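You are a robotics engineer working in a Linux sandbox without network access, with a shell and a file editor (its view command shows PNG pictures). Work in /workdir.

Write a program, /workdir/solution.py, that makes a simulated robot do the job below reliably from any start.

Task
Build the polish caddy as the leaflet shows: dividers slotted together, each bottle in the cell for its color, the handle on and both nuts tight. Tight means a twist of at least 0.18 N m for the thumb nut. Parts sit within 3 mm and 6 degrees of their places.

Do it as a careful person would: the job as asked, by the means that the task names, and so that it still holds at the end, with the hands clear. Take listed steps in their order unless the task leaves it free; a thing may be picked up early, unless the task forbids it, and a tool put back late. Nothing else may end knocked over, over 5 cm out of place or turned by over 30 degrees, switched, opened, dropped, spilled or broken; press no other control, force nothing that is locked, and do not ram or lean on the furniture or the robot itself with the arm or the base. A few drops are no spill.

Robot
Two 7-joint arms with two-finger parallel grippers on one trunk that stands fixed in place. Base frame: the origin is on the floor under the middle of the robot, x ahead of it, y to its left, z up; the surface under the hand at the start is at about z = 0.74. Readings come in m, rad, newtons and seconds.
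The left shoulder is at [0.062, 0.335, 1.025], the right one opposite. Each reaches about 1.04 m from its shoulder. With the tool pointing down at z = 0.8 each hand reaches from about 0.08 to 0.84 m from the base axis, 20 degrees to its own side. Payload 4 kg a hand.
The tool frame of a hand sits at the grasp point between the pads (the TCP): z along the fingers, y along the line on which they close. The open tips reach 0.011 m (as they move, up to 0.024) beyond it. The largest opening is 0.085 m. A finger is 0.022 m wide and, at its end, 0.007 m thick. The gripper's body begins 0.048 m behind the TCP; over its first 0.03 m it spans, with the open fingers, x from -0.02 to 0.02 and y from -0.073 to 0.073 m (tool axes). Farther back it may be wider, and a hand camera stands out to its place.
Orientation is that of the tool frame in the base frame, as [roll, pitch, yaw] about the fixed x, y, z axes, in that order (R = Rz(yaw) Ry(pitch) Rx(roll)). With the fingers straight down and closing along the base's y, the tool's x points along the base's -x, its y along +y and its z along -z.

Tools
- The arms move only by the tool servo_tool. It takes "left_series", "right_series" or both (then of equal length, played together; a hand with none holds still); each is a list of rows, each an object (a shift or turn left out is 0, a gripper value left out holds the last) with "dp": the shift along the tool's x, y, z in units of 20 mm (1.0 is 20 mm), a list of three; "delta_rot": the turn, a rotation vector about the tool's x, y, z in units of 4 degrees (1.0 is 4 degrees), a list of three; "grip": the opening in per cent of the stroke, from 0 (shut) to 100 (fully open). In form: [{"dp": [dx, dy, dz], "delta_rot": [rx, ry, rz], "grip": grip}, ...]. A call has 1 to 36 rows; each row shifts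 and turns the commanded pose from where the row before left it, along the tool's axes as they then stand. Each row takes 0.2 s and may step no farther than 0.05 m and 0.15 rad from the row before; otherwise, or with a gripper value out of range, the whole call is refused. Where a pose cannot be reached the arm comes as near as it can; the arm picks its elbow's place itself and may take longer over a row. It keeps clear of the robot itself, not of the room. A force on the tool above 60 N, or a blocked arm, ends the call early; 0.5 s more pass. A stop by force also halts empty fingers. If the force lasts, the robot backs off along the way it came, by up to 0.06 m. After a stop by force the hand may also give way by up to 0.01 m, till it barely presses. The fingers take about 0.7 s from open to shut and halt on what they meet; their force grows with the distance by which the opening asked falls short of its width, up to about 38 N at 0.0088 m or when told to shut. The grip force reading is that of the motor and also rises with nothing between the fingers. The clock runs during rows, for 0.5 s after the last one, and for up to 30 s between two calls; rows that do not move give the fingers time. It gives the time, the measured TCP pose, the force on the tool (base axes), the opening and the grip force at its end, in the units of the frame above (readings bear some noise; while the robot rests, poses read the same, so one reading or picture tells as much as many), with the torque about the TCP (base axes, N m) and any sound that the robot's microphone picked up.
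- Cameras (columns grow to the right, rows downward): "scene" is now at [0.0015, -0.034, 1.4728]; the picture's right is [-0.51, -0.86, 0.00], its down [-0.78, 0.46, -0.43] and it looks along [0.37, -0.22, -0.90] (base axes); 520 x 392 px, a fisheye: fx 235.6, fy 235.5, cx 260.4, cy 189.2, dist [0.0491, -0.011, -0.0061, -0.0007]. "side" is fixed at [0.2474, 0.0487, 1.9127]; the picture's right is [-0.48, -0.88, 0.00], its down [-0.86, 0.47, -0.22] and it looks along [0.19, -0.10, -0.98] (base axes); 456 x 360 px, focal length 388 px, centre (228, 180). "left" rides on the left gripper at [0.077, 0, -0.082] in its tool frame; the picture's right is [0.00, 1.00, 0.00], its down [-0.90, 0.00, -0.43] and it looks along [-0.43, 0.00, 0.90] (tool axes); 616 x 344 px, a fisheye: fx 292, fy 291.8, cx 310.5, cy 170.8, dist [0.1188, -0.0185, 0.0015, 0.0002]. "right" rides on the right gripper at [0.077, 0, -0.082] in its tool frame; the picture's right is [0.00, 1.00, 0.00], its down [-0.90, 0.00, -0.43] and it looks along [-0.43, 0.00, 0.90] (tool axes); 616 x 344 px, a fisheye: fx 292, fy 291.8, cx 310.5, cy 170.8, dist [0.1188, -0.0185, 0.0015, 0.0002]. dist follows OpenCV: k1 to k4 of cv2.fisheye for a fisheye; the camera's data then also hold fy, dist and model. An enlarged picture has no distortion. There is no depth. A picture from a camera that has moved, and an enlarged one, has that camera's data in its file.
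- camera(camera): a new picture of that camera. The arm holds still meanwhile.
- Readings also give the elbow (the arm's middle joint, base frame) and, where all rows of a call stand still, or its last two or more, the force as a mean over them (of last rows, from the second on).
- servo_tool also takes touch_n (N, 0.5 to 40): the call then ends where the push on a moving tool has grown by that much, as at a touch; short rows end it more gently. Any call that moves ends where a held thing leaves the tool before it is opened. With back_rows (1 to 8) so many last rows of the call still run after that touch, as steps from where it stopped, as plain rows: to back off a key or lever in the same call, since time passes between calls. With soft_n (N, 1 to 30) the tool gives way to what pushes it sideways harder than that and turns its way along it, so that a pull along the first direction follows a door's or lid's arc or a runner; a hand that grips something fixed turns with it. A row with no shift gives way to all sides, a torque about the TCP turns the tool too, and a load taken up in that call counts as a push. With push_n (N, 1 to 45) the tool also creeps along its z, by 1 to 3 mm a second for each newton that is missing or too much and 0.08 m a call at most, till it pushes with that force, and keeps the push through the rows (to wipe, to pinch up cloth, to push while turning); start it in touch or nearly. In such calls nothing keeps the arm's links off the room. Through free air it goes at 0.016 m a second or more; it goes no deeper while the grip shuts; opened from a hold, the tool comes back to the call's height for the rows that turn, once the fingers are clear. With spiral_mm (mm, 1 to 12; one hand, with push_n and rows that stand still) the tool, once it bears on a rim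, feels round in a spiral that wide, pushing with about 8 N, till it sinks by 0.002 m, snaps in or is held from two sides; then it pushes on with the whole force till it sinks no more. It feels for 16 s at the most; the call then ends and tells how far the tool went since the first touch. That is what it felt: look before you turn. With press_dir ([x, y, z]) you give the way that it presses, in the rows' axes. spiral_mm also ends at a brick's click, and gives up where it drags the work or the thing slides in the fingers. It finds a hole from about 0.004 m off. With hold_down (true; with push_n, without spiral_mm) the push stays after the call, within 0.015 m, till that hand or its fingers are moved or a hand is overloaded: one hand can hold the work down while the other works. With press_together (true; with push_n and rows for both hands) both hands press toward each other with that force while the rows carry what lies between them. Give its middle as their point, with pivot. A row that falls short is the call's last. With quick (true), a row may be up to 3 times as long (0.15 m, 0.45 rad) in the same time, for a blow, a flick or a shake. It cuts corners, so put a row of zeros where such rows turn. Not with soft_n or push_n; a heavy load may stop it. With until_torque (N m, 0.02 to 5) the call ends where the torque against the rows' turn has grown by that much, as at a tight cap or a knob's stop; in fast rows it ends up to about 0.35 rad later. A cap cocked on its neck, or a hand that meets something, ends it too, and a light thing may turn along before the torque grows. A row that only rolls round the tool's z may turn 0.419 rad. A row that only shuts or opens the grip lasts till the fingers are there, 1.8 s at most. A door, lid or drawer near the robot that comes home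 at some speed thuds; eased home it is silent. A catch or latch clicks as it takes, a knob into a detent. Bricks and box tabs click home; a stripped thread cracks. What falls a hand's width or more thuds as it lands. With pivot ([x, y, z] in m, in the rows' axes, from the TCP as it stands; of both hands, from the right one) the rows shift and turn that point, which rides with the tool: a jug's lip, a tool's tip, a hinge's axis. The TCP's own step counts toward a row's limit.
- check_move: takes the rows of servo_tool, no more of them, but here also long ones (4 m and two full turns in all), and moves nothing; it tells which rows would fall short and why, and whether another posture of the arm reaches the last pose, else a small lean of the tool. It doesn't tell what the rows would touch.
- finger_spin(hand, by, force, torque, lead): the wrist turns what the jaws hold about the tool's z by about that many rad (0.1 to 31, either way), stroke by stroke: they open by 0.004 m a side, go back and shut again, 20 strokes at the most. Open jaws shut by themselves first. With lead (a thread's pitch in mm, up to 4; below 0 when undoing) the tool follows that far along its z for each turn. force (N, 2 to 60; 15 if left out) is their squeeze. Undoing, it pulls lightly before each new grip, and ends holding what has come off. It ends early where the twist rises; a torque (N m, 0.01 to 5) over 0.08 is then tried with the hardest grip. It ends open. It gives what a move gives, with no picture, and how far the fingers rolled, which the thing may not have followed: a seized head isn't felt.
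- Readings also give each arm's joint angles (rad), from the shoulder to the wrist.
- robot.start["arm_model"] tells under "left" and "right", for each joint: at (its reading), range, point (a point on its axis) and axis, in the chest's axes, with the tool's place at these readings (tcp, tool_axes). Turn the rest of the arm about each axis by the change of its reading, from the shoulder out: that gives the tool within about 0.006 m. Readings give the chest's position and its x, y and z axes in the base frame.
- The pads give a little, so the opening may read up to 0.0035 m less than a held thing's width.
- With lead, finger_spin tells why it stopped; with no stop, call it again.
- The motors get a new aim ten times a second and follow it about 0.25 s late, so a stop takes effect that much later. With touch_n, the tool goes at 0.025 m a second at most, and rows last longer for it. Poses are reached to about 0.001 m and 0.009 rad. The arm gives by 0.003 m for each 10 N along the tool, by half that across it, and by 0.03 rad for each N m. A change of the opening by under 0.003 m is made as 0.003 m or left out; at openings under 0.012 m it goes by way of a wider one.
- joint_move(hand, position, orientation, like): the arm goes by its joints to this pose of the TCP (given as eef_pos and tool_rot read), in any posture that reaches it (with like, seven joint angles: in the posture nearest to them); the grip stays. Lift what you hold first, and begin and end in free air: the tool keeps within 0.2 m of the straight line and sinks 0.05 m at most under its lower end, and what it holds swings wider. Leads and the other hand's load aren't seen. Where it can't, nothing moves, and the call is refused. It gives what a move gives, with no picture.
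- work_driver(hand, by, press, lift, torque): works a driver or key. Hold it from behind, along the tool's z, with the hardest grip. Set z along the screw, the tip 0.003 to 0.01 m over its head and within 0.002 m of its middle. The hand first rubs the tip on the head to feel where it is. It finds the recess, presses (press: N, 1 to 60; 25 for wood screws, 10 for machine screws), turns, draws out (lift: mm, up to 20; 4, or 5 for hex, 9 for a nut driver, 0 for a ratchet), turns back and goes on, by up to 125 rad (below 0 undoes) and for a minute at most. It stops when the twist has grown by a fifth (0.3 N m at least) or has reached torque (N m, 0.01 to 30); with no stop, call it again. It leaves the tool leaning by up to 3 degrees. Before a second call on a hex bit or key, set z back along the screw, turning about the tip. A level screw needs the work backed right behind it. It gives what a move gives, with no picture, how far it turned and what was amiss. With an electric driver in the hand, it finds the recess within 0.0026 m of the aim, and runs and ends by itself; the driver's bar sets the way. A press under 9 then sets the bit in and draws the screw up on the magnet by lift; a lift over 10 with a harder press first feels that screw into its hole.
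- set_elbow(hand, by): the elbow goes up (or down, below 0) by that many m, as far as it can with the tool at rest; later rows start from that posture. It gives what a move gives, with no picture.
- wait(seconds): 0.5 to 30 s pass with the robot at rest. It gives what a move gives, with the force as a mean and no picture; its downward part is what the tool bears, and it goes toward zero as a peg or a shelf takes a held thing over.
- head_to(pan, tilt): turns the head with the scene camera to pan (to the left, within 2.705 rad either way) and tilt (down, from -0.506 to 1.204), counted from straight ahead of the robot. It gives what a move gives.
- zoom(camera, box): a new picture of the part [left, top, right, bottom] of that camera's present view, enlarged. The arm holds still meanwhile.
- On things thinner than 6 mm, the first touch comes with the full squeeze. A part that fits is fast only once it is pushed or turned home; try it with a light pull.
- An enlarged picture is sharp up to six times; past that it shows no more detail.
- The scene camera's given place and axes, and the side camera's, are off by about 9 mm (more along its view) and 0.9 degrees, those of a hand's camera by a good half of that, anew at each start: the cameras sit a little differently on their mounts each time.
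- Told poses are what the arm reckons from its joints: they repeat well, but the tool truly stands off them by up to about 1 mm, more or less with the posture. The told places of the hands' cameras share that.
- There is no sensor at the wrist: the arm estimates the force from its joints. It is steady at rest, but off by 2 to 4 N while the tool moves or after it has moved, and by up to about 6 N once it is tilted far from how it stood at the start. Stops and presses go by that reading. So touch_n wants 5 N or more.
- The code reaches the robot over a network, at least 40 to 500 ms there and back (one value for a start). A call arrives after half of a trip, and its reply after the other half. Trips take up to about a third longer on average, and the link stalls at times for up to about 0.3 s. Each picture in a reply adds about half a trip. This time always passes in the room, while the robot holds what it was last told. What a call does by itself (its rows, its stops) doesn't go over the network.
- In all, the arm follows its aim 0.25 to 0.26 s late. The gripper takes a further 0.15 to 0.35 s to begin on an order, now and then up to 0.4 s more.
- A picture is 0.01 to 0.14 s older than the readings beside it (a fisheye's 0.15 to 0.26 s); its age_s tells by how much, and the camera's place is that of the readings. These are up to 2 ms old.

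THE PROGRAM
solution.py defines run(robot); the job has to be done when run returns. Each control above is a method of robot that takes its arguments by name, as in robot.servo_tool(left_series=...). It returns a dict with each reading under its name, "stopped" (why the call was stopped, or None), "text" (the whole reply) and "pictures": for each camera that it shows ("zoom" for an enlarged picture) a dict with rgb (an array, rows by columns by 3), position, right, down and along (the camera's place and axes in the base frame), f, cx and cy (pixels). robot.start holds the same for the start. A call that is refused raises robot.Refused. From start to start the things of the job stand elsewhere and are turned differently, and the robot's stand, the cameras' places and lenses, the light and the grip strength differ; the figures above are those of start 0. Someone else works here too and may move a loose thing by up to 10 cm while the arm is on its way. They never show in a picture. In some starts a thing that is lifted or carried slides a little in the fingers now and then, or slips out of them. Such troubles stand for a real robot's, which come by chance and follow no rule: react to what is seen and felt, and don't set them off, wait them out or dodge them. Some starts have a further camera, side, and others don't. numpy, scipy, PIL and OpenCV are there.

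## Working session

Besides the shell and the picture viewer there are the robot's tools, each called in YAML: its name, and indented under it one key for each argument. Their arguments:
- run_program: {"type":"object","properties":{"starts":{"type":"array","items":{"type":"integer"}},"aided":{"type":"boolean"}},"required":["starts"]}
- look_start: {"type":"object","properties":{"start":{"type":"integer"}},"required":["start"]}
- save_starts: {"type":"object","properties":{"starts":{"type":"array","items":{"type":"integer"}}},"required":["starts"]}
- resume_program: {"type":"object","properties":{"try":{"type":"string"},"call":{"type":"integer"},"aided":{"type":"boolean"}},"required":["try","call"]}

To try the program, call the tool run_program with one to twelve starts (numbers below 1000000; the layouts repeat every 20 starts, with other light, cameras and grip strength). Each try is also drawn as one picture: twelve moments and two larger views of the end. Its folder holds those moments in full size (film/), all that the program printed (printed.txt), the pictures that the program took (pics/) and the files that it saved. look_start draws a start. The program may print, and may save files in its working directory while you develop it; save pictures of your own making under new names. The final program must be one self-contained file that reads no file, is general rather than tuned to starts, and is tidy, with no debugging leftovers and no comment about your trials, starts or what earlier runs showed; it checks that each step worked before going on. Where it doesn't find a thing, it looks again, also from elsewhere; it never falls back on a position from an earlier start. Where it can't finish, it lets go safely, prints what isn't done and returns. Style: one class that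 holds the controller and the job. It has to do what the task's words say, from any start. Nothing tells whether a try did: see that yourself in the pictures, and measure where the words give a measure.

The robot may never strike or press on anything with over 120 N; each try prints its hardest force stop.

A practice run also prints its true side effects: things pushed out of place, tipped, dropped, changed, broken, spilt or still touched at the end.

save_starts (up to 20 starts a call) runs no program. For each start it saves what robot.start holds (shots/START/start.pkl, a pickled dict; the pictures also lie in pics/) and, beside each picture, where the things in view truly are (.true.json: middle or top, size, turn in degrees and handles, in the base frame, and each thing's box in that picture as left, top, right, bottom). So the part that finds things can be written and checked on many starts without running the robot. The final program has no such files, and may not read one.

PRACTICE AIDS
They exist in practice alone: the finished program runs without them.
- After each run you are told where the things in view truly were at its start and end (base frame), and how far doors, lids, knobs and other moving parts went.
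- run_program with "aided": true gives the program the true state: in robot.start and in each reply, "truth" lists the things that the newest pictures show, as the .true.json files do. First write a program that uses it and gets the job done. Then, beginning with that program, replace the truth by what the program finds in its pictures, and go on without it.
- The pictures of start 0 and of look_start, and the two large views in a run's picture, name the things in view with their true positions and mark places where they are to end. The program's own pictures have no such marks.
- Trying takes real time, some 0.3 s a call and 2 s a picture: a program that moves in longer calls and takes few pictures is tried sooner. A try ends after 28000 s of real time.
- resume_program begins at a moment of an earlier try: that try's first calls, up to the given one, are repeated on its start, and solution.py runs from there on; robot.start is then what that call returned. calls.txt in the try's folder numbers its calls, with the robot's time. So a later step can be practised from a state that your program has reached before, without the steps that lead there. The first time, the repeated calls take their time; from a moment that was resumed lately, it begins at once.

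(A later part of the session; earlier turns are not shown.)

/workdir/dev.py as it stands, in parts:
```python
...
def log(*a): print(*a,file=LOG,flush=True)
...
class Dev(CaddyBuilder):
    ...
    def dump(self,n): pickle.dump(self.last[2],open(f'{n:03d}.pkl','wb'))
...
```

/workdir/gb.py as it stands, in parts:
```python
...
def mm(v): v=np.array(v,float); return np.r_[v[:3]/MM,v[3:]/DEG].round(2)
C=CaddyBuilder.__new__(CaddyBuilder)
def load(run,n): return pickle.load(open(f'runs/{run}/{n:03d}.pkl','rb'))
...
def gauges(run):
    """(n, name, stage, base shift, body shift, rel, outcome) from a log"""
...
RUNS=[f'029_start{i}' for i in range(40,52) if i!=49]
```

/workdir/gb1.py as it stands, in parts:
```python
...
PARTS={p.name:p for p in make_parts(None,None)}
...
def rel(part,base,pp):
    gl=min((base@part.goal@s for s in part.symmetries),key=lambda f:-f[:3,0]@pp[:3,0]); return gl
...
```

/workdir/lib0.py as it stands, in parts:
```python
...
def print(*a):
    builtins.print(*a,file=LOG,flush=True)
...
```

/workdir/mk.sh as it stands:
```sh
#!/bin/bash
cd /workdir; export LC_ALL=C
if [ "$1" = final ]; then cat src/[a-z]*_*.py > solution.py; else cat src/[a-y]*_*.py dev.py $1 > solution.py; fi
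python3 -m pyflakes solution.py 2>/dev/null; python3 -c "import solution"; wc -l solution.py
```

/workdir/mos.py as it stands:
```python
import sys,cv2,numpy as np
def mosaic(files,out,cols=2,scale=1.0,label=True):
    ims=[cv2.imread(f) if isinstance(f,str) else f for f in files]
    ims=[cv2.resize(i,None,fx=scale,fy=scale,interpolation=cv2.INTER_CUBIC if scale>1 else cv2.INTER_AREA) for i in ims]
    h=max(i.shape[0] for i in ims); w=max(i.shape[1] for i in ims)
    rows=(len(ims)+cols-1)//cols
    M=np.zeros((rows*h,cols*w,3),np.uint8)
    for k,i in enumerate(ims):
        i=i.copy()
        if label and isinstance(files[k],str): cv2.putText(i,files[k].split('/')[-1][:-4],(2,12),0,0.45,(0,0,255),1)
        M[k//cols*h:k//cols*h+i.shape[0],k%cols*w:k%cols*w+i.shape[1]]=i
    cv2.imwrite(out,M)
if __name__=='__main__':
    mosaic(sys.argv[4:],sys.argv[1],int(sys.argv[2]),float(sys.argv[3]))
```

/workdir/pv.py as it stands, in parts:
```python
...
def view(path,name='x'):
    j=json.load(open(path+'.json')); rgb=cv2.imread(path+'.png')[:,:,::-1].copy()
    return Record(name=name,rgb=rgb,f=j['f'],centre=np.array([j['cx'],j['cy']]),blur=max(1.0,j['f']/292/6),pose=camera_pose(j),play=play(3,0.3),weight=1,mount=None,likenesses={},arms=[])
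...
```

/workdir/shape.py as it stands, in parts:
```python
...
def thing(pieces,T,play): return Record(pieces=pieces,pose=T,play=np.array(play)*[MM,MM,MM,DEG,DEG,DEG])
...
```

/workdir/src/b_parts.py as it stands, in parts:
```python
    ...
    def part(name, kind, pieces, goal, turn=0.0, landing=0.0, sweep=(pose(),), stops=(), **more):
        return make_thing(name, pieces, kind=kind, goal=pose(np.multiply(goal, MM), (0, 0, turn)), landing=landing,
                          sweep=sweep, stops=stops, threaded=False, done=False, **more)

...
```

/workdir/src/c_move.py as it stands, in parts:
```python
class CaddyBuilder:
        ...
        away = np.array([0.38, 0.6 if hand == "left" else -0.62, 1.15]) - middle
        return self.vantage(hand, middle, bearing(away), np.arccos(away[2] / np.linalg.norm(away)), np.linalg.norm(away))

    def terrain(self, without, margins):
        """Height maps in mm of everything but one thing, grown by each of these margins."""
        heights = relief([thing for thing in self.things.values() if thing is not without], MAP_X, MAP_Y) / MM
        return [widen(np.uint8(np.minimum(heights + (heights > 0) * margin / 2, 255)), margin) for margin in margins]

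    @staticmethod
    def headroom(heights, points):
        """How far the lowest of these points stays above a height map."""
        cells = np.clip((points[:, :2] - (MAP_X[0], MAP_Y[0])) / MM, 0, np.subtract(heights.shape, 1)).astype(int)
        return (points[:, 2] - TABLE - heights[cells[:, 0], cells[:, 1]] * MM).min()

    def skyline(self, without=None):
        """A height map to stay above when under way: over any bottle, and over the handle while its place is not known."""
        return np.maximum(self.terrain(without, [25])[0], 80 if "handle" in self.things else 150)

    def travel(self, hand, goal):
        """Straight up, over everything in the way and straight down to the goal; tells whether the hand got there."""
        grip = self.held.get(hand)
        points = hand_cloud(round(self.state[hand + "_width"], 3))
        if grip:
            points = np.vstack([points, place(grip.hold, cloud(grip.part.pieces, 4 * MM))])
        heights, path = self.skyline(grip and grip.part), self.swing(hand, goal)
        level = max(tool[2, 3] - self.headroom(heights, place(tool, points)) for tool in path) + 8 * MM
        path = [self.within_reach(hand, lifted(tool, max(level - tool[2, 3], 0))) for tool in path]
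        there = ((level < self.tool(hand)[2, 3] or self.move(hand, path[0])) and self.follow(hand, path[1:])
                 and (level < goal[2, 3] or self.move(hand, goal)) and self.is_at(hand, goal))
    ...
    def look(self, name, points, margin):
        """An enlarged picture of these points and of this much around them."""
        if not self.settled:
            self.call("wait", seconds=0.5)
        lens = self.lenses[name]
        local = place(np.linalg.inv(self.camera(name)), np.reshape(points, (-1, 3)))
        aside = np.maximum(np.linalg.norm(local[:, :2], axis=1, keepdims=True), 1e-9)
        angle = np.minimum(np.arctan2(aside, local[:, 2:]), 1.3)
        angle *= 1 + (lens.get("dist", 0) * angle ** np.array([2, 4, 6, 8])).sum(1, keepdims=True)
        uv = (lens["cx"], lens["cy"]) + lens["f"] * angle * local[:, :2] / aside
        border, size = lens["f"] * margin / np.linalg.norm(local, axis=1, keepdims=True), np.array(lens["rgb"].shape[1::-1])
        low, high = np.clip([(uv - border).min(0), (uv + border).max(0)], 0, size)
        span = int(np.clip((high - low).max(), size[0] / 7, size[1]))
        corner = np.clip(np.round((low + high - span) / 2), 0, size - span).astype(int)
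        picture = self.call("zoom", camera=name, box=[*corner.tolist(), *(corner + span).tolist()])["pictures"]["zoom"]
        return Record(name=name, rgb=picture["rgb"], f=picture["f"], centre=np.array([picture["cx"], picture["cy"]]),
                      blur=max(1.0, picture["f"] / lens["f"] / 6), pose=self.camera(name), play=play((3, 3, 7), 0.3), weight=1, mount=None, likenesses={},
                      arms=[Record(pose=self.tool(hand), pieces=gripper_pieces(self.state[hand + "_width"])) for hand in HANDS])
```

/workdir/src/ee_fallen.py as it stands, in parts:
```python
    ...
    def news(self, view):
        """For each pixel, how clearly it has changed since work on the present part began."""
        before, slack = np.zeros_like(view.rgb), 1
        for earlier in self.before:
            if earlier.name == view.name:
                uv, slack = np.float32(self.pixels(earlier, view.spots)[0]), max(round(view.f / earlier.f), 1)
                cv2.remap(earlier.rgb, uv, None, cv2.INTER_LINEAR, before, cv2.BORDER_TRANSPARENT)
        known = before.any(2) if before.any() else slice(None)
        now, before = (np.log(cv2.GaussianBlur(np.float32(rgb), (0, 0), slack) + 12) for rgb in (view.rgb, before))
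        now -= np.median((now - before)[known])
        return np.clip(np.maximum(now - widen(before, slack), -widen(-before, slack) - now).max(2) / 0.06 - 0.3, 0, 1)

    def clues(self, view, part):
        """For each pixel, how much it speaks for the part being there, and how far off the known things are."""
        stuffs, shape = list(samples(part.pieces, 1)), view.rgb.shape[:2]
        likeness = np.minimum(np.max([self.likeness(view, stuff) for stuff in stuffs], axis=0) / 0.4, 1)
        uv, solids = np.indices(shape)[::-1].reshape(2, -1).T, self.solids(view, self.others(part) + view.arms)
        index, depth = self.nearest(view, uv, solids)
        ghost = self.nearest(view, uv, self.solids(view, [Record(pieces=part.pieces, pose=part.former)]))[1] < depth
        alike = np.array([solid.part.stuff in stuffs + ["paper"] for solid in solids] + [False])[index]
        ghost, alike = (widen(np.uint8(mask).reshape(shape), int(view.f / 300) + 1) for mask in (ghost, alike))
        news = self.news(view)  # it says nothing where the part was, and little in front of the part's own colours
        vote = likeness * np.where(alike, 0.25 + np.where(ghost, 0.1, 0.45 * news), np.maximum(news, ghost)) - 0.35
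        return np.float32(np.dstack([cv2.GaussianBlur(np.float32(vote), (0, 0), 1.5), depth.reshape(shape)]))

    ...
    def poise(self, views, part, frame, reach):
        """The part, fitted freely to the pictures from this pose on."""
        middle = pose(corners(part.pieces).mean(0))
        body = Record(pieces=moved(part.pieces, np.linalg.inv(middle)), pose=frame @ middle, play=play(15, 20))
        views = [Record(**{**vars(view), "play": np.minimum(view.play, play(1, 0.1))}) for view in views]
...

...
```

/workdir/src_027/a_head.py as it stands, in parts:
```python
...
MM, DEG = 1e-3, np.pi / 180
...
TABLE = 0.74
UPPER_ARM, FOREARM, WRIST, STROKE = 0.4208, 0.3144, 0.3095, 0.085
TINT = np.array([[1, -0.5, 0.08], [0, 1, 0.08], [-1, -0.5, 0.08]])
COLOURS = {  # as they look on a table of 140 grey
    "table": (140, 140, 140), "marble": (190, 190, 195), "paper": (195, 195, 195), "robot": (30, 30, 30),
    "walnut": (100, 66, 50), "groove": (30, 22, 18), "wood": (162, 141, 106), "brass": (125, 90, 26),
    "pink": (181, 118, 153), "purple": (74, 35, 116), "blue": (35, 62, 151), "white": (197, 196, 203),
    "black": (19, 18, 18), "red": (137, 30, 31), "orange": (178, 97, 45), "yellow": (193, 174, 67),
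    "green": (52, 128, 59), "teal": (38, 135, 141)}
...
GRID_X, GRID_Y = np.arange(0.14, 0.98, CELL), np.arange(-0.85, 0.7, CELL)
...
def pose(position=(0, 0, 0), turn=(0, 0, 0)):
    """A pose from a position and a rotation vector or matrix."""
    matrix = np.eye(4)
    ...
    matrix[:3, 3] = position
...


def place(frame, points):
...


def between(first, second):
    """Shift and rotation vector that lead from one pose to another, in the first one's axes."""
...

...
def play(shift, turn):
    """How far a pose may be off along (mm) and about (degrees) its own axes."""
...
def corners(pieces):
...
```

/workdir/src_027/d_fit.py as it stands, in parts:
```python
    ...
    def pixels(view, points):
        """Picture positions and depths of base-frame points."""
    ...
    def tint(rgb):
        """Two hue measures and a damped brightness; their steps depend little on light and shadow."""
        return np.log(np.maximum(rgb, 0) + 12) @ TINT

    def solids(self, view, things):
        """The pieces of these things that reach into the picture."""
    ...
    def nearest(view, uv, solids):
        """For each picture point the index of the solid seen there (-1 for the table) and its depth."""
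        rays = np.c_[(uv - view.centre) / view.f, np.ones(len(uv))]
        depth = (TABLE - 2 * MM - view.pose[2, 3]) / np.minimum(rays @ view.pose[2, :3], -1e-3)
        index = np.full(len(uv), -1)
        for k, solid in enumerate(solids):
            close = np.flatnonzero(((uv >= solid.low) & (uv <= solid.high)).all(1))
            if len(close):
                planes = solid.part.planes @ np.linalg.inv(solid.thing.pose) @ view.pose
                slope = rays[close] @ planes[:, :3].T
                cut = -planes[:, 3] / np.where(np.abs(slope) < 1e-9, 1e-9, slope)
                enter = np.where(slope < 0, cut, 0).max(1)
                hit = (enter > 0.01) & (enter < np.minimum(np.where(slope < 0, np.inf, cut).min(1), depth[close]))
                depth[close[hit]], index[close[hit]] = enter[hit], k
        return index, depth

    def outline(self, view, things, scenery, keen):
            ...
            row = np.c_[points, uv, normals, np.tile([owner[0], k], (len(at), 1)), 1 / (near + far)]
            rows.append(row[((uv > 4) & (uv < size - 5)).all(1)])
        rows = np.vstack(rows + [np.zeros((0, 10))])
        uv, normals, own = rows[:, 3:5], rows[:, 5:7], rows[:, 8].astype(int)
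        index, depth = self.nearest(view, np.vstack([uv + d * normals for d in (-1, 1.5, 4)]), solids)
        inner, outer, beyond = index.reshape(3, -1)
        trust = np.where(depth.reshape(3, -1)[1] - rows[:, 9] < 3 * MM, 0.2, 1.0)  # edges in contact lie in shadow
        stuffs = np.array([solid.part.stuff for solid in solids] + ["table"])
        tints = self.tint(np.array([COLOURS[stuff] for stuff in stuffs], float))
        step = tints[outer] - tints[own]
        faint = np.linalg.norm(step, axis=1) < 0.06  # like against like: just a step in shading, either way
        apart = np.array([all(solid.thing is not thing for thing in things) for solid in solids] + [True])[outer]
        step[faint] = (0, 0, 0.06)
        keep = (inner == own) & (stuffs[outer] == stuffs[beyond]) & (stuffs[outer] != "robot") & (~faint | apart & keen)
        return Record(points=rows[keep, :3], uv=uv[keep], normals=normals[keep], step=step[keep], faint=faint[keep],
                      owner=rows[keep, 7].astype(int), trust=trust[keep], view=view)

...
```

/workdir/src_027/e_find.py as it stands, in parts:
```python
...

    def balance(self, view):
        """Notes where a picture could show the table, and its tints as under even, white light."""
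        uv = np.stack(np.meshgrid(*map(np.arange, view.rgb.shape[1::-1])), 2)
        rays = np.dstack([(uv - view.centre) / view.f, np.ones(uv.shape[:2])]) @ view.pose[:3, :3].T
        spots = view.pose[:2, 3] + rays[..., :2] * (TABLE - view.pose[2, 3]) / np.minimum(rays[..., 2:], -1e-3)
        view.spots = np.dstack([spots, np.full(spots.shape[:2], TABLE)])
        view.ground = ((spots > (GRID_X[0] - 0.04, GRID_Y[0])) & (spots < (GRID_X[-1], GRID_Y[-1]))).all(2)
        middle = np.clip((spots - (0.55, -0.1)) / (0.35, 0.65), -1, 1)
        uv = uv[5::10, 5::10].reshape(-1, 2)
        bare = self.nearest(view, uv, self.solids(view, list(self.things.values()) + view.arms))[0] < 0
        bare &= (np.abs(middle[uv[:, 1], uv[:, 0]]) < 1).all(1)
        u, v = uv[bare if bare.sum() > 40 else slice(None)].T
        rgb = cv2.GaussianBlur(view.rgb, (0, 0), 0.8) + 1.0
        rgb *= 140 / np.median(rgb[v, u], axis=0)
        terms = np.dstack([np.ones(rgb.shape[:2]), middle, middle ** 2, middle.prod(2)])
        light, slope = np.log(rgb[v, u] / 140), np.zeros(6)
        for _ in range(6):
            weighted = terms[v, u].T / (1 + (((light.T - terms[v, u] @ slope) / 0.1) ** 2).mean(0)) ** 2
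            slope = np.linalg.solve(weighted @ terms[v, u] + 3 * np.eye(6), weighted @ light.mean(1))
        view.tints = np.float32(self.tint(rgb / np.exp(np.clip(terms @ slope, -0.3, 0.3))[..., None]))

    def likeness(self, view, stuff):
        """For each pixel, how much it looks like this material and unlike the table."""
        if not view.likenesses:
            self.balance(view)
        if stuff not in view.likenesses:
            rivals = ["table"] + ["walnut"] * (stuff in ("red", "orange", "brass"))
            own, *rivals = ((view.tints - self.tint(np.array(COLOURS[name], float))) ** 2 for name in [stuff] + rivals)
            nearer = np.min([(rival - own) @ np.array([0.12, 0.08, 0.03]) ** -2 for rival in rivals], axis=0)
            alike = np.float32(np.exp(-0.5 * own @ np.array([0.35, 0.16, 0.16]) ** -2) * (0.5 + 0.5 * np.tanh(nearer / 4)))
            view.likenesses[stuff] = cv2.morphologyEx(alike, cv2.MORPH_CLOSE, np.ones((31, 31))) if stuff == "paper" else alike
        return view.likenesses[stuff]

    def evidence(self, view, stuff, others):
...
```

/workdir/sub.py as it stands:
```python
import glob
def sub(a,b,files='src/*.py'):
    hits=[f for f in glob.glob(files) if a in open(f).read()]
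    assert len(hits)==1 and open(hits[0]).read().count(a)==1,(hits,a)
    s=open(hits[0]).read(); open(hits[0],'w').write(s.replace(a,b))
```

```bash
cd /workdir; cat > gb2.py <<'EOF'
from gb1 import *
if __name__=='__main__':
    G=[g for r in RUNS for g in gauges(r)]
    todo=[g for g in G if (g.stage==3 and (g.res or g.run=='029_start40' and g.n<50)) or (g.stage=='s' and (g.kind!='bottle' or g.n%3==0) and g.res)]
    for variant in sys.argv[1:]:
        f=f'/tmp/gb2_{variant}.pkl'
        if not os.path.exists(f):
            with Pool(2) as p: R=dict(p.map(job,[(g,variant) for g in todo],8))
            pickle.dump(R,open(f,'wb'))
        R=pickle.load(open(f,'rb')); print('==',variant)
        for kind,st in(('long',3),('short',3),('long','s'),('short','s'),('bottle','s'),('handle','s'),('nut','s')):
            E=[]
            for g in todo:
                if (g.kind,g.stage)==(kind,st):
                    b=R[g.run,g.n]; part=PARTS[g.name]; E.append(mm(between(rel(part,b.base,b.part),b.part))-(0,0,20*(st==3),0,0,0))
            E=np.array(E); print(f'  {kind:6s} {st} {len(E):3d} rms',np.sqrt((E**2).mean(0))[:5],'max',np.abs(E).max(0)[:5],'meanz %.2f'%E[:,2].mean())
EOF
export OMP_NUM_THREADS=1 OPENBLAS_NUM_THREADS=1; time python3 gb2.py 0 Z Zd Zw Zdw
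```

```text
== 0
  long   3  11 rms [0.34 0.23 0.48 0.26 0.22] max [0.68 0.49 0.94 0.43 0.43] meanz 0.25
  short  3  50 rms [0.75 0.38 0.94 0.29 0.68] max [2.04 0.95 4.55 0.65 2.15] meanz -0.01
  long   s  11 rms [0.39 0.66 0.41 0.98 0.25] max [0.77 1.06 0.81 1.4  0.65] meanz -0.21
  short  s  44 rms [0.32 0.49 0.79 0.49 0.48] max [0.69 1.12 2.51 1.34 1.85] meanz 0.11
  bottle s  20 rms [0.61 0.5  1.1  0.27 0.21] max [1.2  0.92 2.79 0.98 0.45] meanz 0.98
  handle s  10 rms [0.48 0.38 0.75 0.13 0.17] max [0.86 0.81 1.05 0.28 0.28] meanz 0.70
  nut    s  20 rms [0.74 0.28 1.   0.51 0.52] max [2.03 0.59 2.51 1.07 0.91] meanz 0.87
== Z
  long   3  11 rms [0.37 0.23 0.47 0.27 0.21] max [0.68 0.49 0.92 0.52 0.41] meanz 0.24
  short  3  50 rms [0.74 0.46 0.96 0.3  0.68] max [2.03 1.26 4.57 0.63 2.17] meanz 0.09
  long   s  11 rms [0.41 0.63 0.34 1.02 0.23] max [0.74 0.99 0.78 1.35 0.58] meanz -0.10
  short  s  44 rms [0.32 0.46 0.78 0.49 0.42] max [0.65 1.19 2.36 1.48 1.44] meanz 0.13
  bottle s  20 rms [0.59 0.46 0.87 0.26 0.21] max [1.19 0.91 1.15 0.84 0.45] meanz 0.83
  handle s  10 rms [0.45 0.45 0.54 0.13 0.09] max [0.8  0.83 0.89 0.32 0.21] meanz 0.47
  nut    s  20 rms [0.71 0.31 0.94 0.56 0.58] max [1.87 0.59 2.29 1.28 1.14] meanz 0.82
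== Zd
  long   3  11 rms [0.37 0.23 0.47 0.27 0.21] max [0.68 0.49 0.92 0.52 0.41] meanz 0.24
  short  3  50 rms [0.72 0.38 0.93 0.32 0.72] max [1.99 1.02 4.13 0.79 2.2 ] meanz 0.02
  long   s  11 rms [0.41 0.63 0.34 1.02 0.23] max [0.74 0.99 0.78 1.35 0.58] meanz -0.10
  short  s  44 rms [0.32 0.48 0.76 0.48 0.28] max [0.74 1.31 2.33 1.41 0.87] meanz 0.10
  bottle s  20 rms [0.8  0.42 0.79 0.28 0.18] max [1.52 0.89 2.   0.87 0.37] meanz 0.70
  handle s  10 rms [0.48 0.42 0.45 0.13 0.06] max [0.84 0.83 0.82 0.28 0.09] meanz 0.35
  nut    s  20 rms [0.79 0.32 1.05 0.51 0.55] max [1.92 0.61 2.35 1.1  1.05] meanz 0.87
== Zw
  long   3  11 rms [0.37 0.26 0.52 0.26 0.21] max [0.67 0.54 0.83 0.56 0.43] meanz 0.29
  short  3  50 rms [0.76 0.43 0.92 0.29 0.75] max [1.96 1.25 4.59 0.62 2.28] meanz 0.16
  long   s  11 rms [0.31 0.5  0.24 0.85 0.12] max [0.63 0.89 0.44 1.24 0.23] meanz -0.17
  short  s  44 rms [0.33 0.45 0.89 0.38 0.58] max [0.62 1.18 2.4  0.69 1.73] meanz 0.05
  bottle s  20 rms [0.59 0.43 0.75 0.25 0.17] max [1.21 0.86 1.06 0.81 0.4 ] meanz 0.72
  handle s  10 rms [0.45 0.39 0.41 0.14 0.09] max [0.85 0.75 0.66 0.28 0.24] meanz 0.36
  nut    s  20 rms [0.45 0.31 0.6  0.31 0.31] max [0.77 0.55 0.94 0.6  0.48] meanz 0.56
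== Zdw
  long   3  11 rms [0.37 0.26 0.52 0.26 0.21] max [0.67 0.54 0.83 0.56 0.43] meanz 0.29
  short  3  50 rms [0.76 0.37 0.91 0.29 0.81] max [1.94 1.04 4.13 0.68 2.57] meanz 0.08
  long   s  11 rms [0.31 0.5  0.24 0.85 0.12] max [0.63 0.89 0.44 1.24 0.23] meanz -0.17
  short  s  44 rms [0.34 0.46 0.88 0.38 0.49] max [0.84 1.23 2.39 0.72 1.65] meanz 0.01
  bottle s  20 rms [0.79 0.42 0.58 0.25 0.15] max [1.51 0.84 0.82 0.78 0.32] meanz 0.55
  handle s  10 rms [0.48 0.39 0.27 0.13 0.08] max [0.88 0.76 0.55 0.23 0.15] meanz 0.21
  nut    s  20 rms [0.44 0.32 0.59 0.29 0.29] max [0.78 0.6  0.88 0.51 0.49] meanz 0.55
real	3m27.516s
user	6m15.570s
sys	0m20.663s
```

```bash
cd /workdir; export OMP_NUM_THREADS=1 OPENBLAS_NUM_THREADS=1; time python3 gb1.py Z Zw Zdw; python3 - <<'EOF'
from gb import *
# statistic for the 'caught' check at stage 3: highest bottom corner
for runs in (RUNS,[os.path.basename(f) for f in glob.glob('runs/02[45]_start*') if os.path.exists(f+'/log.txt')]):
  rows=[]
  for r in runs:
    try: G=gauges(r)
    except Exception as e: continue
    for g in G:
        if g.stage==3 and g.kind in('long','short') and g.res is not None:
            half=103 if g.kind=='long' else 43
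            rows.append((g.rel[2]+half*abs(np.sin(g.rel[4]*DEG)),g.rel[2],g.rel[4],g.rel[3],g.rel[5],g.res,g.kind,r,g.n))
  ok=sorted(x[0] for x in rows if x[5]); print(len(ok),'passed: top corner',np.percentile(ok,[0,10,50,90,97,100]))
  for x in sorted(x for x in rows if not x[5] and not (x[7] in('029_start40','029_start43','026_start9') and x[8]%3)): print('  %.1f z%.1f pitch%.1f roll%.1f yaw%.1f'%x[:5],*x[6:])
EOF
```

```text
Z      | long rms [0.26 0.26 0.4 ] p90 0.51 max 0.6 z-0.03 | short rms [0.22 0.24 0.37] p90 0.47 max 0.8 z0.05 | bottle rms [0.36 0.59 0.42] p90 1.14 max 2.6 z-0.04 | handle rms [0.36 0.3  0.29] p90 0.65 max 0.9 z-0.08 | nut rms [0.43 0.4  0.27] p90 0.85 max 1.4 z0.10
Zw     | long rms [0.25 0.27 0.33] p90 0.61 max 0.7 z-0.02 | short rms [0.21 0.22 0.56] p90 0.45 max 0.6 z0.02 | bottle rms [0.36 0.54 0.52] p90 0.79 max 2.6 z-0.02 | handle rms [0.26 0.29 0.19] p90 0.57 max 0.7 z-0.02 | nut rms [0.45 0.32 0.23] p90 0.77 max 1.4 z0.04
Zdw    | long rms [0.25 0.27 0.33] p90 0.61 max 0.7 z-0.02 | short rms [0.2  0.25 0.45] p90 0.53 max 0.6 z0.05 | bottle rms [0.41 0.5  0.49] p90 0.73 max 2.3 z-0.01 | handle rms [0.25 0.29 0.21] p90 0.58 max 0.7 z-0.01 | nut rms [0.46 0.35 0.22] p90 0.83 max 1.4 z0.04
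55 passed: top corner [18.92 19.46 20.35 21.05 21.35 21.43]
  20.0 z18.7 pitch-1.8 roll0.2 yaw-0.5 short 029_start40 96
  20.2 z18.6 pitch-2.0 roll-0.2 yaw-0.2 short 029_start40 102
  20.2 z19.2 pitch-1.3 roll-0.1 yaw-0.4 short 029_start40 90
  20.4 z18.8 pitch-2.2 roll0.0 yaw-0.1 short 029_start40 93
  20.6 z19.4 pitch-1.7 roll-0.6 yaw-0.0 short 029_start40 84
  20.8 z19.5 pitch-1.7 roll-0.1 yaw-0.4 short 029_start40 87
  22.3 z22.1 pitch-0.3 roll-0.3 yaw0.3 short 029_start44 37
  22.5 z21.1 pitch1.9 roll0.6 yaw0.3 short 029_start50 20
  22.6 z22.6 pitch-0.0 roll0.0 yaw-0.2 short 029_start43 63
  22.7 z22.5 pitch-0.4 roll0.6 yaw0.5 short 029_start43 60
  22.8 z22.6 pitch0.2 roll0.3 yaw0.5 short 029_start43 54
  22.9 z22.5 pitch-0.5 roll0.6 yaw0.3 short 029_start43 66
  22.9 z22.6 pitch-0.5 roll0.3 yaw0.1 short 029_start43 69
  23.1 z22.4 pitch0.9 roll0.3 yaw-0.1 short 029_start43 57
  24.1 z22.9 pitch-1.5 roll-0.2 yaw-0.1 short 029_start42 13
  24.3 z23.2 pitch-1.5 roll-0.1 yaw0.1 short 029_start45 40
  24.4 z24.1 pitch-0.4 roll0.1 yaw0.4 short 029_start44 27
  24.5 z23.4 pitch-1.5 roll-0.2 yaw0.0 short 029_start48 34
  24.5 z24.3 pitch0.3 roll0.3 yaw0.1 short 029_start41 13
  24.6 z23.9 pitch-0.9 roll0.2 yaw0.1 short 029_start45 23
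  24.8 z23.1 pitch-2.2 roll0.3 yaw0.3 short 029_start43 72
  25.0 z24.8 pitch0.4 roll0.1 yaw-0.0 short 029_start40 99
  25.1 z23.5 pitch-2.1 roll-0.0 yaw-0.5 short 029_start45 13
  25.2 z24.9 pitch0.3 roll0.1 yaw0.4 short 029_start48 37
111 passed: top corner [18.91 19.57 20.39 21.48 22.04 22.62]
  19.9 z18.9 pitch1.3 roll0.1 yaw-0.1 short 025_start25 33
  20.1 z19.1 pitch1.3 roll-0.0 yaw0.1 short 025_start25 40
  20.4 z19.1 pitch1.7 roll-0.2 yaw0.2 short 025_start25 43
  20.5 z19.4 pitch1.5 roll0.1 yaw-0.1 short 025_start25 30
  20.8 z19.6 pitch1.6 roll0.1 yaw0.1 short 025_start25 36
  21.9 z21.8 pitch-0.1 roll-0.1 yaw-0.0 short 024_start0 23
  22.0 z21.8 pitch0.2 roll-0.1 yaw0.1 short 024_start0 20
  23.7 z23.4 pitch0.4 roll-0.5 yaw0.3 short 025_start29 40
  23.8 z23.5 pitch0.5 roll0.1 yaw-0.6 short 024_start11 34
  24.0 z23.5 pitch0.7 roll-0.7 yaw0.0 short 025_start29 37
  24.2 z21.7 pitch-3.3 roll0.4 yaw0.0 short 024_start14 34
  24.5 z22.6 pitch-2.6 roll-0.4 yaw0.1 short 025_start23 37
  24.6 z23.4 pitch-1.7 roll-0.1 yaw-0.3 short 024_start18 13
  24.6 z24.4 pitch-0.4 roll0.2 yaw-0.0 short 024_start3 13
  24.8 z23.7 pitch-1.5 roll0.2 yaw-0.1 short 025_start30 27
  24.8 z24.8 pitch0.1 roll-0.1 yaw-0.2 short 025_start13 13
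  24.9 z24.8 pitch0.1 roll0.1 yaw-0.4 short 025_start13 16
  24.9 z24.7 pitch0.3 roll0.2 yaw0.2 short 025_start13 19
  24.9 z23.4 pitch-2.0 roll-0.1 yaw-0.1 short 024_start3 19
  25.0 z24.0 pitch1.2 roll0.6 yaw-0.3 short 024_start0 40
  25.0 z23.7 pitch-1.6 roll-0.4 yaw0.1 short 024_start3 16
  25.1 z23.8 pitch-1.7 roll-0.3 yaw-0.2 short 025_start24 27
  25.2 z23.3 pitch-2.5 roll0.1 yaw-0.1 short 024_start3 37
  25.2 z22.6 pitch-3.4 roll0.1 yaw-0.4 short 025_start23 20
  25.2 z24.9 pitch-0.5 roll-0.1 yaw-0.2 short 025_start27 33
  25.3 z24.2 pitch-1.5 roll-0.3 yaw0.1 short 025_start27 30
  25.7 z22.0 pitch2.1 roll-0.1 yaw-0.2 long 025_start25 6
  26.0 z25.6 pitch0.6 roll0.0 yaw0.2 short 025_start27 27
  26.0 z23.4 pitch3.6 roll-0.1 yaw0.0 short 024_start14 37
  26.1 z24.8 pitch1.7 roll0.1 yaw-0.2 short 024_start0 43
  26.6 z26.6 pitch0.0 roll-0.2 yaw0.2 short 025_start27 37
real	0m57.478s
user	1m47.561s
sys	0m5.094s
```

```bash
cd /workdir; cp -r src src_029; cat > /tmp/p.py <<'EOF'
from sub import sub
sub("play=play((5, 5, 1), (0.2, 0.2, 2)))","play=play((5, 5, 0.1), (0.05, 0.05, 2)))")
sub("play(0.05, 0.01), 6","play(0.05, 0.01), 2")
sub("""            miss = between(base @ goal, part.pose)
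            if np.abs(miss[3:]).max() > 1.2 * DEG or miss[2] > part.depth - 2 * MM:
                return False
""","""            if place(part.pose - base @ goal, corners(part.pieces))[:, 2].max() > part.depth - 1.5 * MM:
                return False
""")
EOF
python3 /tmp/p.py; cat off.py; cat u31.py | head -40; cat dd.py
```

```text
# offline harness on the survey data
import pickle,sys,glob,time
from mos import mosaic
src=''.join(open(f).read() for f in sorted(glob.glob('/workdir/src/[a-y]_*.py')))
exec(compile(src,'built','exec'))
np.set_printoptions(precision=2,suppress=True,linewidth=200)
def load(i):
    V,truth,mounts,lenses,shoulders=pickle.load(open(f'data/{i}/views.pkl','rb'))
    c=CaddyBuilder.__new__(CaddyBuilder); c.things={}; c.held={}; c.mounts=mounts; c.lenses=lenses; c.shoulders=shoulders
    T=[]
    for t in truth:
        if not any(t['centre']==u['centre'] for u in T): T.append(t)
    return c,V,T
def draw(c,v,things,scale=1,colour=(0,255,0)):
    im=np.ascontiguousarray(v.rgb[:,:,::-1]).copy()
    if scale!=1: im=cv2.resize(im,None,fx=scale,fy=scale,interpolation=cv2.INTER_CUBIC)
    for t in things:
        for p in t.pieces:
            uv,d=c.pixels(v,place(t.pose,p.points))
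            if d.min()<0.01 or np.abs(uv).max()>5e3: continue
            h=cv2.convexHull(((uv+.5)*scale-.5).astype(np.float32))
            cv2.polylines(im,[np.round(h*16).astype(np.int32)],True,colour,1,cv2.LINE_AA,4)
    return im
def ray(v,uv): return v.pose[:3,:3]@np.r_[(np.array(uv)-v.centre)/v.f,1]
def onz(v,uv,z): d=ray(v,uv); o=v.pose[:3,3]; return o+d*(z-o[2])/d[2]
def tri(*obs):
    A=np.zeros((3,3)); b=np.zeros(3)
    for v,uv in obs:
        d=ray(v,uv); d/=np.linalg.norm(d); M=np.eye(3)-np.outer(d,d); A+=M; b+=M@v.pose[:3,3]
    return np.linalg.solve(A,b)
# dataset: inspect + plan with the program's own code
from dd import *
import time,os
from multiprocessing import Pool
from u30 import tile
def one(key):
    s,k=key.split('.'); c,part,D=load(f'runs/026_start{s}/drop{k}.pkl'); t0=time.time()
    c.look=lambda name,*a: next(v for v in D['near'] if v.name==name)
    cache=f'/tmp/found_{key}.pkl'
    if os.path.exists(cache): ok,f,on,best=pickle.load(open(cache,'rb'))
    else:
        seen=[]; ins=c.inspect; c.inspect=lambda *a: (seen.append(ins(*a)),seen[-1])[1]
        ok=c.rummage(D['after'],part); f=part.pose; on=part.on and part.on.name; best=[(round(b.match,2),round(b.merit,2)) for b in seen]; pickle.dump((ok,f,on,best),open(cache,'wb'))
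    t1=time.time(); out=f'{key} {part.name[:9]} {ok} '+' '.join(f'{a:.2f}/{b:.2f}' for a,b in best)
    if ok:
        part.slack=SNUG; c.note(part,f); p=c.plan(part,False); out+=f' tilt {tilt(f):.0f} on {on} | {p.effort:.0f}'
        if p.effort<np.inf:
            j=[w is p.grasp for w in part.grasps+part.spares].index(True)
            out+=f' {p.hand[0]} g{j}/{len(part.grasps)} w{p.grasp.width*1e3:.0f} lean {tilt(-f@p.turn@p.grasp.pose):.0f} '+('' if p.put.stop is None else ('handover' if p.put.partner else f'stop {tilt(p.put.stop):.0f}'))
    print(out,f'{t1-t0:.0f}+{time.time()-t1:.0f}s',flush=True)
if __name__=='__main__':
    with Pool(2) as p: p.map(one,sys.argv[1:],1)
import sys,pickle,glob,cv2,numpy as np
from solution import *
def load(f):
    D=pickle.load(open(f,'rb')); c=CaddyBuilder.__new__(CaddyBuilder)
    S=pickle.load(open(sorted(glob.glob(f.rsplit('/',1)[0]+'/state_*.pkl'),key=len)[0],'rb'))
    c.base=make_thing("base", base_pieces(), spins(30,np.pi)); c.rack=make_thing("rack", rack_pieces(),spins(30,np.pi,-np.pi)); c.strip=make_thing("handle's stand", strip_pieces(),spins(45,np.pi)); c.leaflet=make_thing('leaflet',leaflet_pieces(),[])
    c.parts=make_parts(c.rack,c.strip); c.held={}; c.balked=[]; c.before=D['before']; c.shoulders,c.senses,c.mounts=S['shoulders'],S['senses'],S['mounts']
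    allt={t.name:t for t in [c.base,c.rack,c.strip,c.leaflet]+c.parts}; c.things={}
    for n,t in D['things'].items(): allt[n].pose=t.pose; c.things[n]=allt[n]
    part=allt[D['name']]; part.pose=D['origin']; part.former=D['origin']; part.on=None
    for p in c.parts:
        if p.name not in c.things: p.on=None
        elif p.on and np.abs(p.on.pose@p.offset-p.pose).max()>0.02: p.on=c.base; p.offset=np.linalg.inv(c.base.pose)@p.pose
    for k in('before','after','near'):
        for v in D[k]: v.weight=1; v.play=play((3,3,7),0.3)
    return c,part,D
```

```bash
cd /workdir; sed -i 's/c.before=D/c.bounds=np.array([[0,0,-1.]]); c.before=D/' dd.py; python3 mem.py runs/026_start0/drop2.pkl
```

```text
import [90, 90, 42]
short divider 4 load [107, 107, 57]
scan base (True, array([365.2, -80.5, 740. ])) cur/peak MB [67, 137] [262, 247, 192] 8.4s
scan rack (True, array([563.5, 221.8, 740. ])) cur/peak MB [73, 113] [262, 247, 192] 3.2s
scan pink bottle (True, array([ 460.4, -266.7,  740. ])) cur/peak MB [79, 119] [262, 253, 198] 1.3s
scan purple bottle (True, array([ 493.1, -326.7,  740. ])) cur/peak MB [85, 125] [262, 259, 204] 1.7s
scan blue bottle (True, array([ 532.8, -226. ,  740. ])) cur/peak MB [91, 131] [266, 266, 211] 1.7s
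scan white bottle (True, array([ 463.7, -120.2,  740. ])) cur/peak MB [97, 137] [275, 275, 220] 5.4s
scan black bottle (True, array([ 761.6, -176.4,  740. ])) cur/peak MB [103, 143] [283, 283, 228] 3.2s
scan red bottle (True, array([ 360.6, -448.2,  740. ])) cur/peak MB [109, 158] [305, 275, 220] 2.4s
scan orange bottle (True, array([ 575.9, -309.7,  740. ])) cur/peak MB [115, 164] [310, 310, 255] 1.5s
scan yellow bottle (True, array([ 298.6, -569.9,  740. ])) cur/peak MB [121, 161] [310, 310, 255] 1.4s
scan green bottle (True, array([ 393.3, -374. ,  740. ])) cur/peak MB [127, 167] [314, 314, 259] 1.8s
scan teal bottle (True, array([ 458.5, -414.4,  740. ])) cur/peak MB [133, 173] [321, 287, 232] 1.5s
scan nut 1 (True, array([422.1, 182.5, 740. ])) cur/peak MB [139, 187] [344, 344, 289] 0.8s
rummage (True, array([507.8, 271.9, 749.4])) cur/peak MB [179, 291] [448, 350, 294] 17.2s
plan 4.718366368550092 cur/peak MB [179, 231] [448, 394, 338] 0.3s
```

```bash
cd /workdir; cat > /tmp/p.py <<'EOF'
from sub import sub
sub("""        uv = np.stack(np.meshgrid(*map(np.arange, view.rgb.shape[1::-1])), 2)
        rays = np.dstack([(uv - view.centre) / view.f, np.ones(uv.shape[:2])]) @ view.pose[:3, :3].T
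        spots = view.pose[:2, 3] + rays[..., :2] * (TABLE - view.pose[2, 3]) / np.minimum(rays[..., 2:], -1e-3)
        view.spots = np.dstack([spots, np.full(spots.shape[:2], TABLE)])
        view.ground = ((spots > (GRID_X[0] - 0.04, GRID_Y[0])) & (spots < (GRID_X[-1], GRID_Y[-1]))).all(2)
        middle = np.clip((spots - (0.55, -0.1)) / (0.35, 0.65), -1, 1)
        uv = uv[5::10, 5::10].reshape(-1, 2)
        bare = self.nearest(view, uv, self.solids(view, list(self.things.values()) + view.arms))[0] < 0
        bare &= (np.abs(middle[uv[:, 1], uv[:, 0]]) < 1).all(1)
        u, v = uv[bare if bare.sum() > 40 else slice(None)].T
        rgb = cv2.GaussianBlur(view.rgb, (0, 0), 0.8) + 1.0
        rgb *= 140 / np.median(rgb[v, u], axis=0)
        terms = np.dstack([np.ones(rgb.shape[:2]), middle, middle ** 2, middle.prod(2)])
""","""        spots = self.underlay(view)[..., :2]
        view.ground = ((spots > (GRID_X[0] - 0.04, GRID_Y[0])) & (spots < (GRID_X[-1], GRID_Y[-1]))).all(2)
        middle = np.float32(np.clip((spots - (0.55, -0.1)) / (0.35, 0.65), -1, 1))
        uv = self.raster(view)[5::10, 5::10].reshape(-1, 2)
        bare = self.nearest(view, uv, self.solids(view, list(self.things.values()) + view.arms))[0] < 0
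        bare &= (np.abs(middle[uv[:, 1], uv[:, 0]]) < 1).all(1)
        u, v = uv[bare if bare.sum() > 40 else slice(None)].T
        rgb = np.float32(cv2.GaussianBlur(view.rgb, (0, 0), 0.8)) + 1
        rgb *= 140 / np.median(rgb[v, u], axis=0)
        terms = np.dstack([np.ones_like(rgb[..., 0]), middle, middle ** 2, middle.prod(2)])
""")
sub("""        view.tints = np.float32(self.tint(rgb / np.exp(np.clip(terms @ slope, -0.3, 0.3))[..., None]))
""","""        view.tints = self.tint(rgb / np.exp(np.clip(terms @ np.float32(slope), -0.3, 0.3))[..., None])
""")
sub("""    def balance(self, view):
""","""    @staticmethod
    def raster(view):
        \"\"\"The column and row of each pixel.\"\"\"
        return np.dstack(np.indices(view.rgb.shape[:2], np.int16)[::-1])

    def underlay(self, view):
        \"\"\"For each pixel, the point of the table's plane that lies behind it.\"\"\"
        rays = (self.raster(view) - view.centre) / view.f @ view.pose[:3, :2].T + view.pose[:3, 2]
        rays *= (TABLE - view.pose[2, 3]) / np.minimum(rays[..., 2:], -1e-3)
        return np.float32(rays + view.pose[:3, 3])

    def balance(self, view):
""")
sub("""        if not view.likenesses:
            self.balance(view)
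        if stuff not in view.likenesses:
            rivals = ["table"] + ["walnut"] * (stuff in ("red", "orange", "brass"))
            own, *rivals = ((view.tints - self.tint(np.array(COLOURS[name], float))) ** 2 for name in [stuff] + rivals)
            nearer = np.min([(rival - own) @ np.array([0.12, 0.08, 0.03]) ** -2 for rival in rivals], axis=0)
            alike = np.float32(np.exp(-0.5 * own @ np.array([0.35, 0.16, 0.16]) ** -2) * (0.5 + 0.5 * np.tanh(nearer / 4)))
            view.likenesses[stuff] = cv2.morphologyEx(alike, cv2.MORPH_CLOSE, np.ones((31, 31))) if stuff == "paper" else alike
        return view.likenesses[stuff]
""","""        if view.tints is None:
            self.balance(view)
        rivals = ["table"] + ["walnut"] * (stuff in ("red", "orange", "brass"))
        own, *rivals = ((view.tints - self.tint(COLOURS[name])) ** 2 for name in [stuff] + rivals)
        nearer = np.min([(rival - own) @ np.float32([0.12, 0.08, 0.03]) ** -2 for rival in rivals], axis=0)
        alike = np.exp(-0.5 * own @ np.float32([0.35, 0.16, 0.16]) ** -2) * (0.5 + 0.5 * np.tanh(nearer / 4))
        return cv2.morphologyEx(alike, cv2.MORPH_CLOSE, np.ones((31, 31))) if stuff == "paper" else alike
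""")
sub("return np.log(np.maximum(rgb, 0) + 12) @ TINT","return np.log(np.float32(rgb) + 12) @ TINT")
sub("TINT = np.array([[1","TINT = np.float32([[1")
sub("tints = self.tint(np.array([COLOURS[stuff] for stuff in stuffs], float))","tints = self.tint([COLOURS[stuff] for stuff in stuffs])")
sub("likenesses={}","tints=None")
sub("self.pixels(earlier, view.spots)","self.pixels(earlier, self.underlay(view))")
sub("uv, solids = np.indices(shape)[::-1].reshape(2, -1).T, ","uv, solids = self.raster(view).reshape(-1, 2), ")
sub("rays = np.c_[(uv - view.centre) / view.f, np.ones(len(uv))]","rays = np.float32(np.c_[(uv - view.centre) / view.f, np.ones(len(uv))])")
sub("planes = solid.part.planes @ np.linalg.inv(solid.thing.pose) @ view.pose","planes = np.float32(solid.part.planes @ np.linalg.inv(solid.thing.pose) @ view.pose)")
EOF
python3 /tmp/p.py; ./mk.sh; python3 mem.py runs/026_start0/drop2.pkl; python3 -c "import numpy,scipy,cv2; print(numpy.__version__,scipy.__version__,cv2.__version__)"
```

```text
1628 solution.py
import [91, 91, 42]
short divider 4 load [108, 108, 57]
scan base (True, array([365.2, -80.5, 740. ])) cur/peak MB [19, 60] [187, 187, 131] 8.3s
scan rack (True, array([563.5, 221.8, 740. ])) cur/peak MB [19, 45] [187, 187, 131] 3.1s
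scan pink bottle (True, array([ 460.4, -266.7,  740. ])) cur/peak MB [19, 49] [187, 187, 131] 1.3s
scan purple bottle (True, array([ 493.1, -326.7,  740. ])) cur/peak MB [19, 49] [187, 187, 131] 1.6s
scan blue bottle (True, array([ 532.8, -226. ,  740. ])) cur/peak MB [19, 49] [187, 187, 131] 1.6s
scan white bottle (True, array([ 463.7, -120.2,  740. ])) cur/peak MB [19, 49] [187, 187, 131] 5.4s
scan black bottle (True, array([ 761.6, -176.4,  740. ])) cur/peak MB [19, 49] [187, 187, 131] 3.3s
scan red bottle (True, array([ 360.6, -448.2,  740. ])) cur/peak MB [19, 49] [187, 187, 131] 2.6s
scan orange bottle (True, array([ 575.9, -309.7,  740. ])) cur/peak MB [19, 49] [187, 187, 131] 1.6s
scan yellow bottle (True, array([ 298.6, -569.9,  740. ])) cur/peak MB [19, 49] [187, 187, 131] 1.6s
scan green bottle (True, array([ 393.3, -374. ,  740. ])) cur/peak MB [19, 49] [187, 187, 131] 2.0s
scan teal bottle (True, array([ 458.5, -414.4,  740. ])) cur/peak MB [19, 49] [187, 187, 131] 1.7s
scan nut 1 (True, array([422.1, 182.5, 740. ])) cur/peak MB [19, 49] [187, 187, 131] 0.9s
rummage (True, array([507.8, 271.9, 749.4])) cur/peak MB [32, 92] [230, 215, 159] 22.4s
plan 4.718366292259303 cur/peak MB [32, 84] [232, 197, 141] 0.3s
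2.3.5 1.16.1 4.12.0
```

```bash
cd /workdir; python3 - <<'EOF'
from gb1 import *
views,(body,),scen,reaches=load('029_start43',27)
part=PARTS['short divider 3']; C.others=lambda *a: scen
former=pose((0.4186,0.126,TABLE+0.008),(0,0,-73.3*DEG))
for x in (-24,-16,-8,0,8,16,24):
  for lean in (0,-10,10):
    t=time.time(); b=C.poise(views,part,former@pose((x*MM,0,0),(lean*DEG,0,0)),7*MM)
    print(x,lean,mm(between(former,b.pose)),'%.2f'%b.match,'%.1fs'%(time.time()-t))
print(mm(between(former,pose((0.424,0.115,0.748),(0,0,-73*DEG)))))
EOF
python3 mos.py /tmp/a.png 1 1.0 runs/029_start43/027_*.jpg runs/029_start43/030_*.jpg
```

```text
Traceback (most recent call last):
  File "<stdin>", line 2, in <module>
  File "/workdir/gb.py", line 8, in load
    def load(run,n): return pickle.load(open(f'runs/{run}/{n:03d}.pkl','rb'))
                                        ~~~~^^^^^^^^^^^^^^^^^^^^^^^^^^^^^^^^
FileNotFoundError: [Errno 2] No such file or directory: 'runs/029_start43/027.pkl'
```

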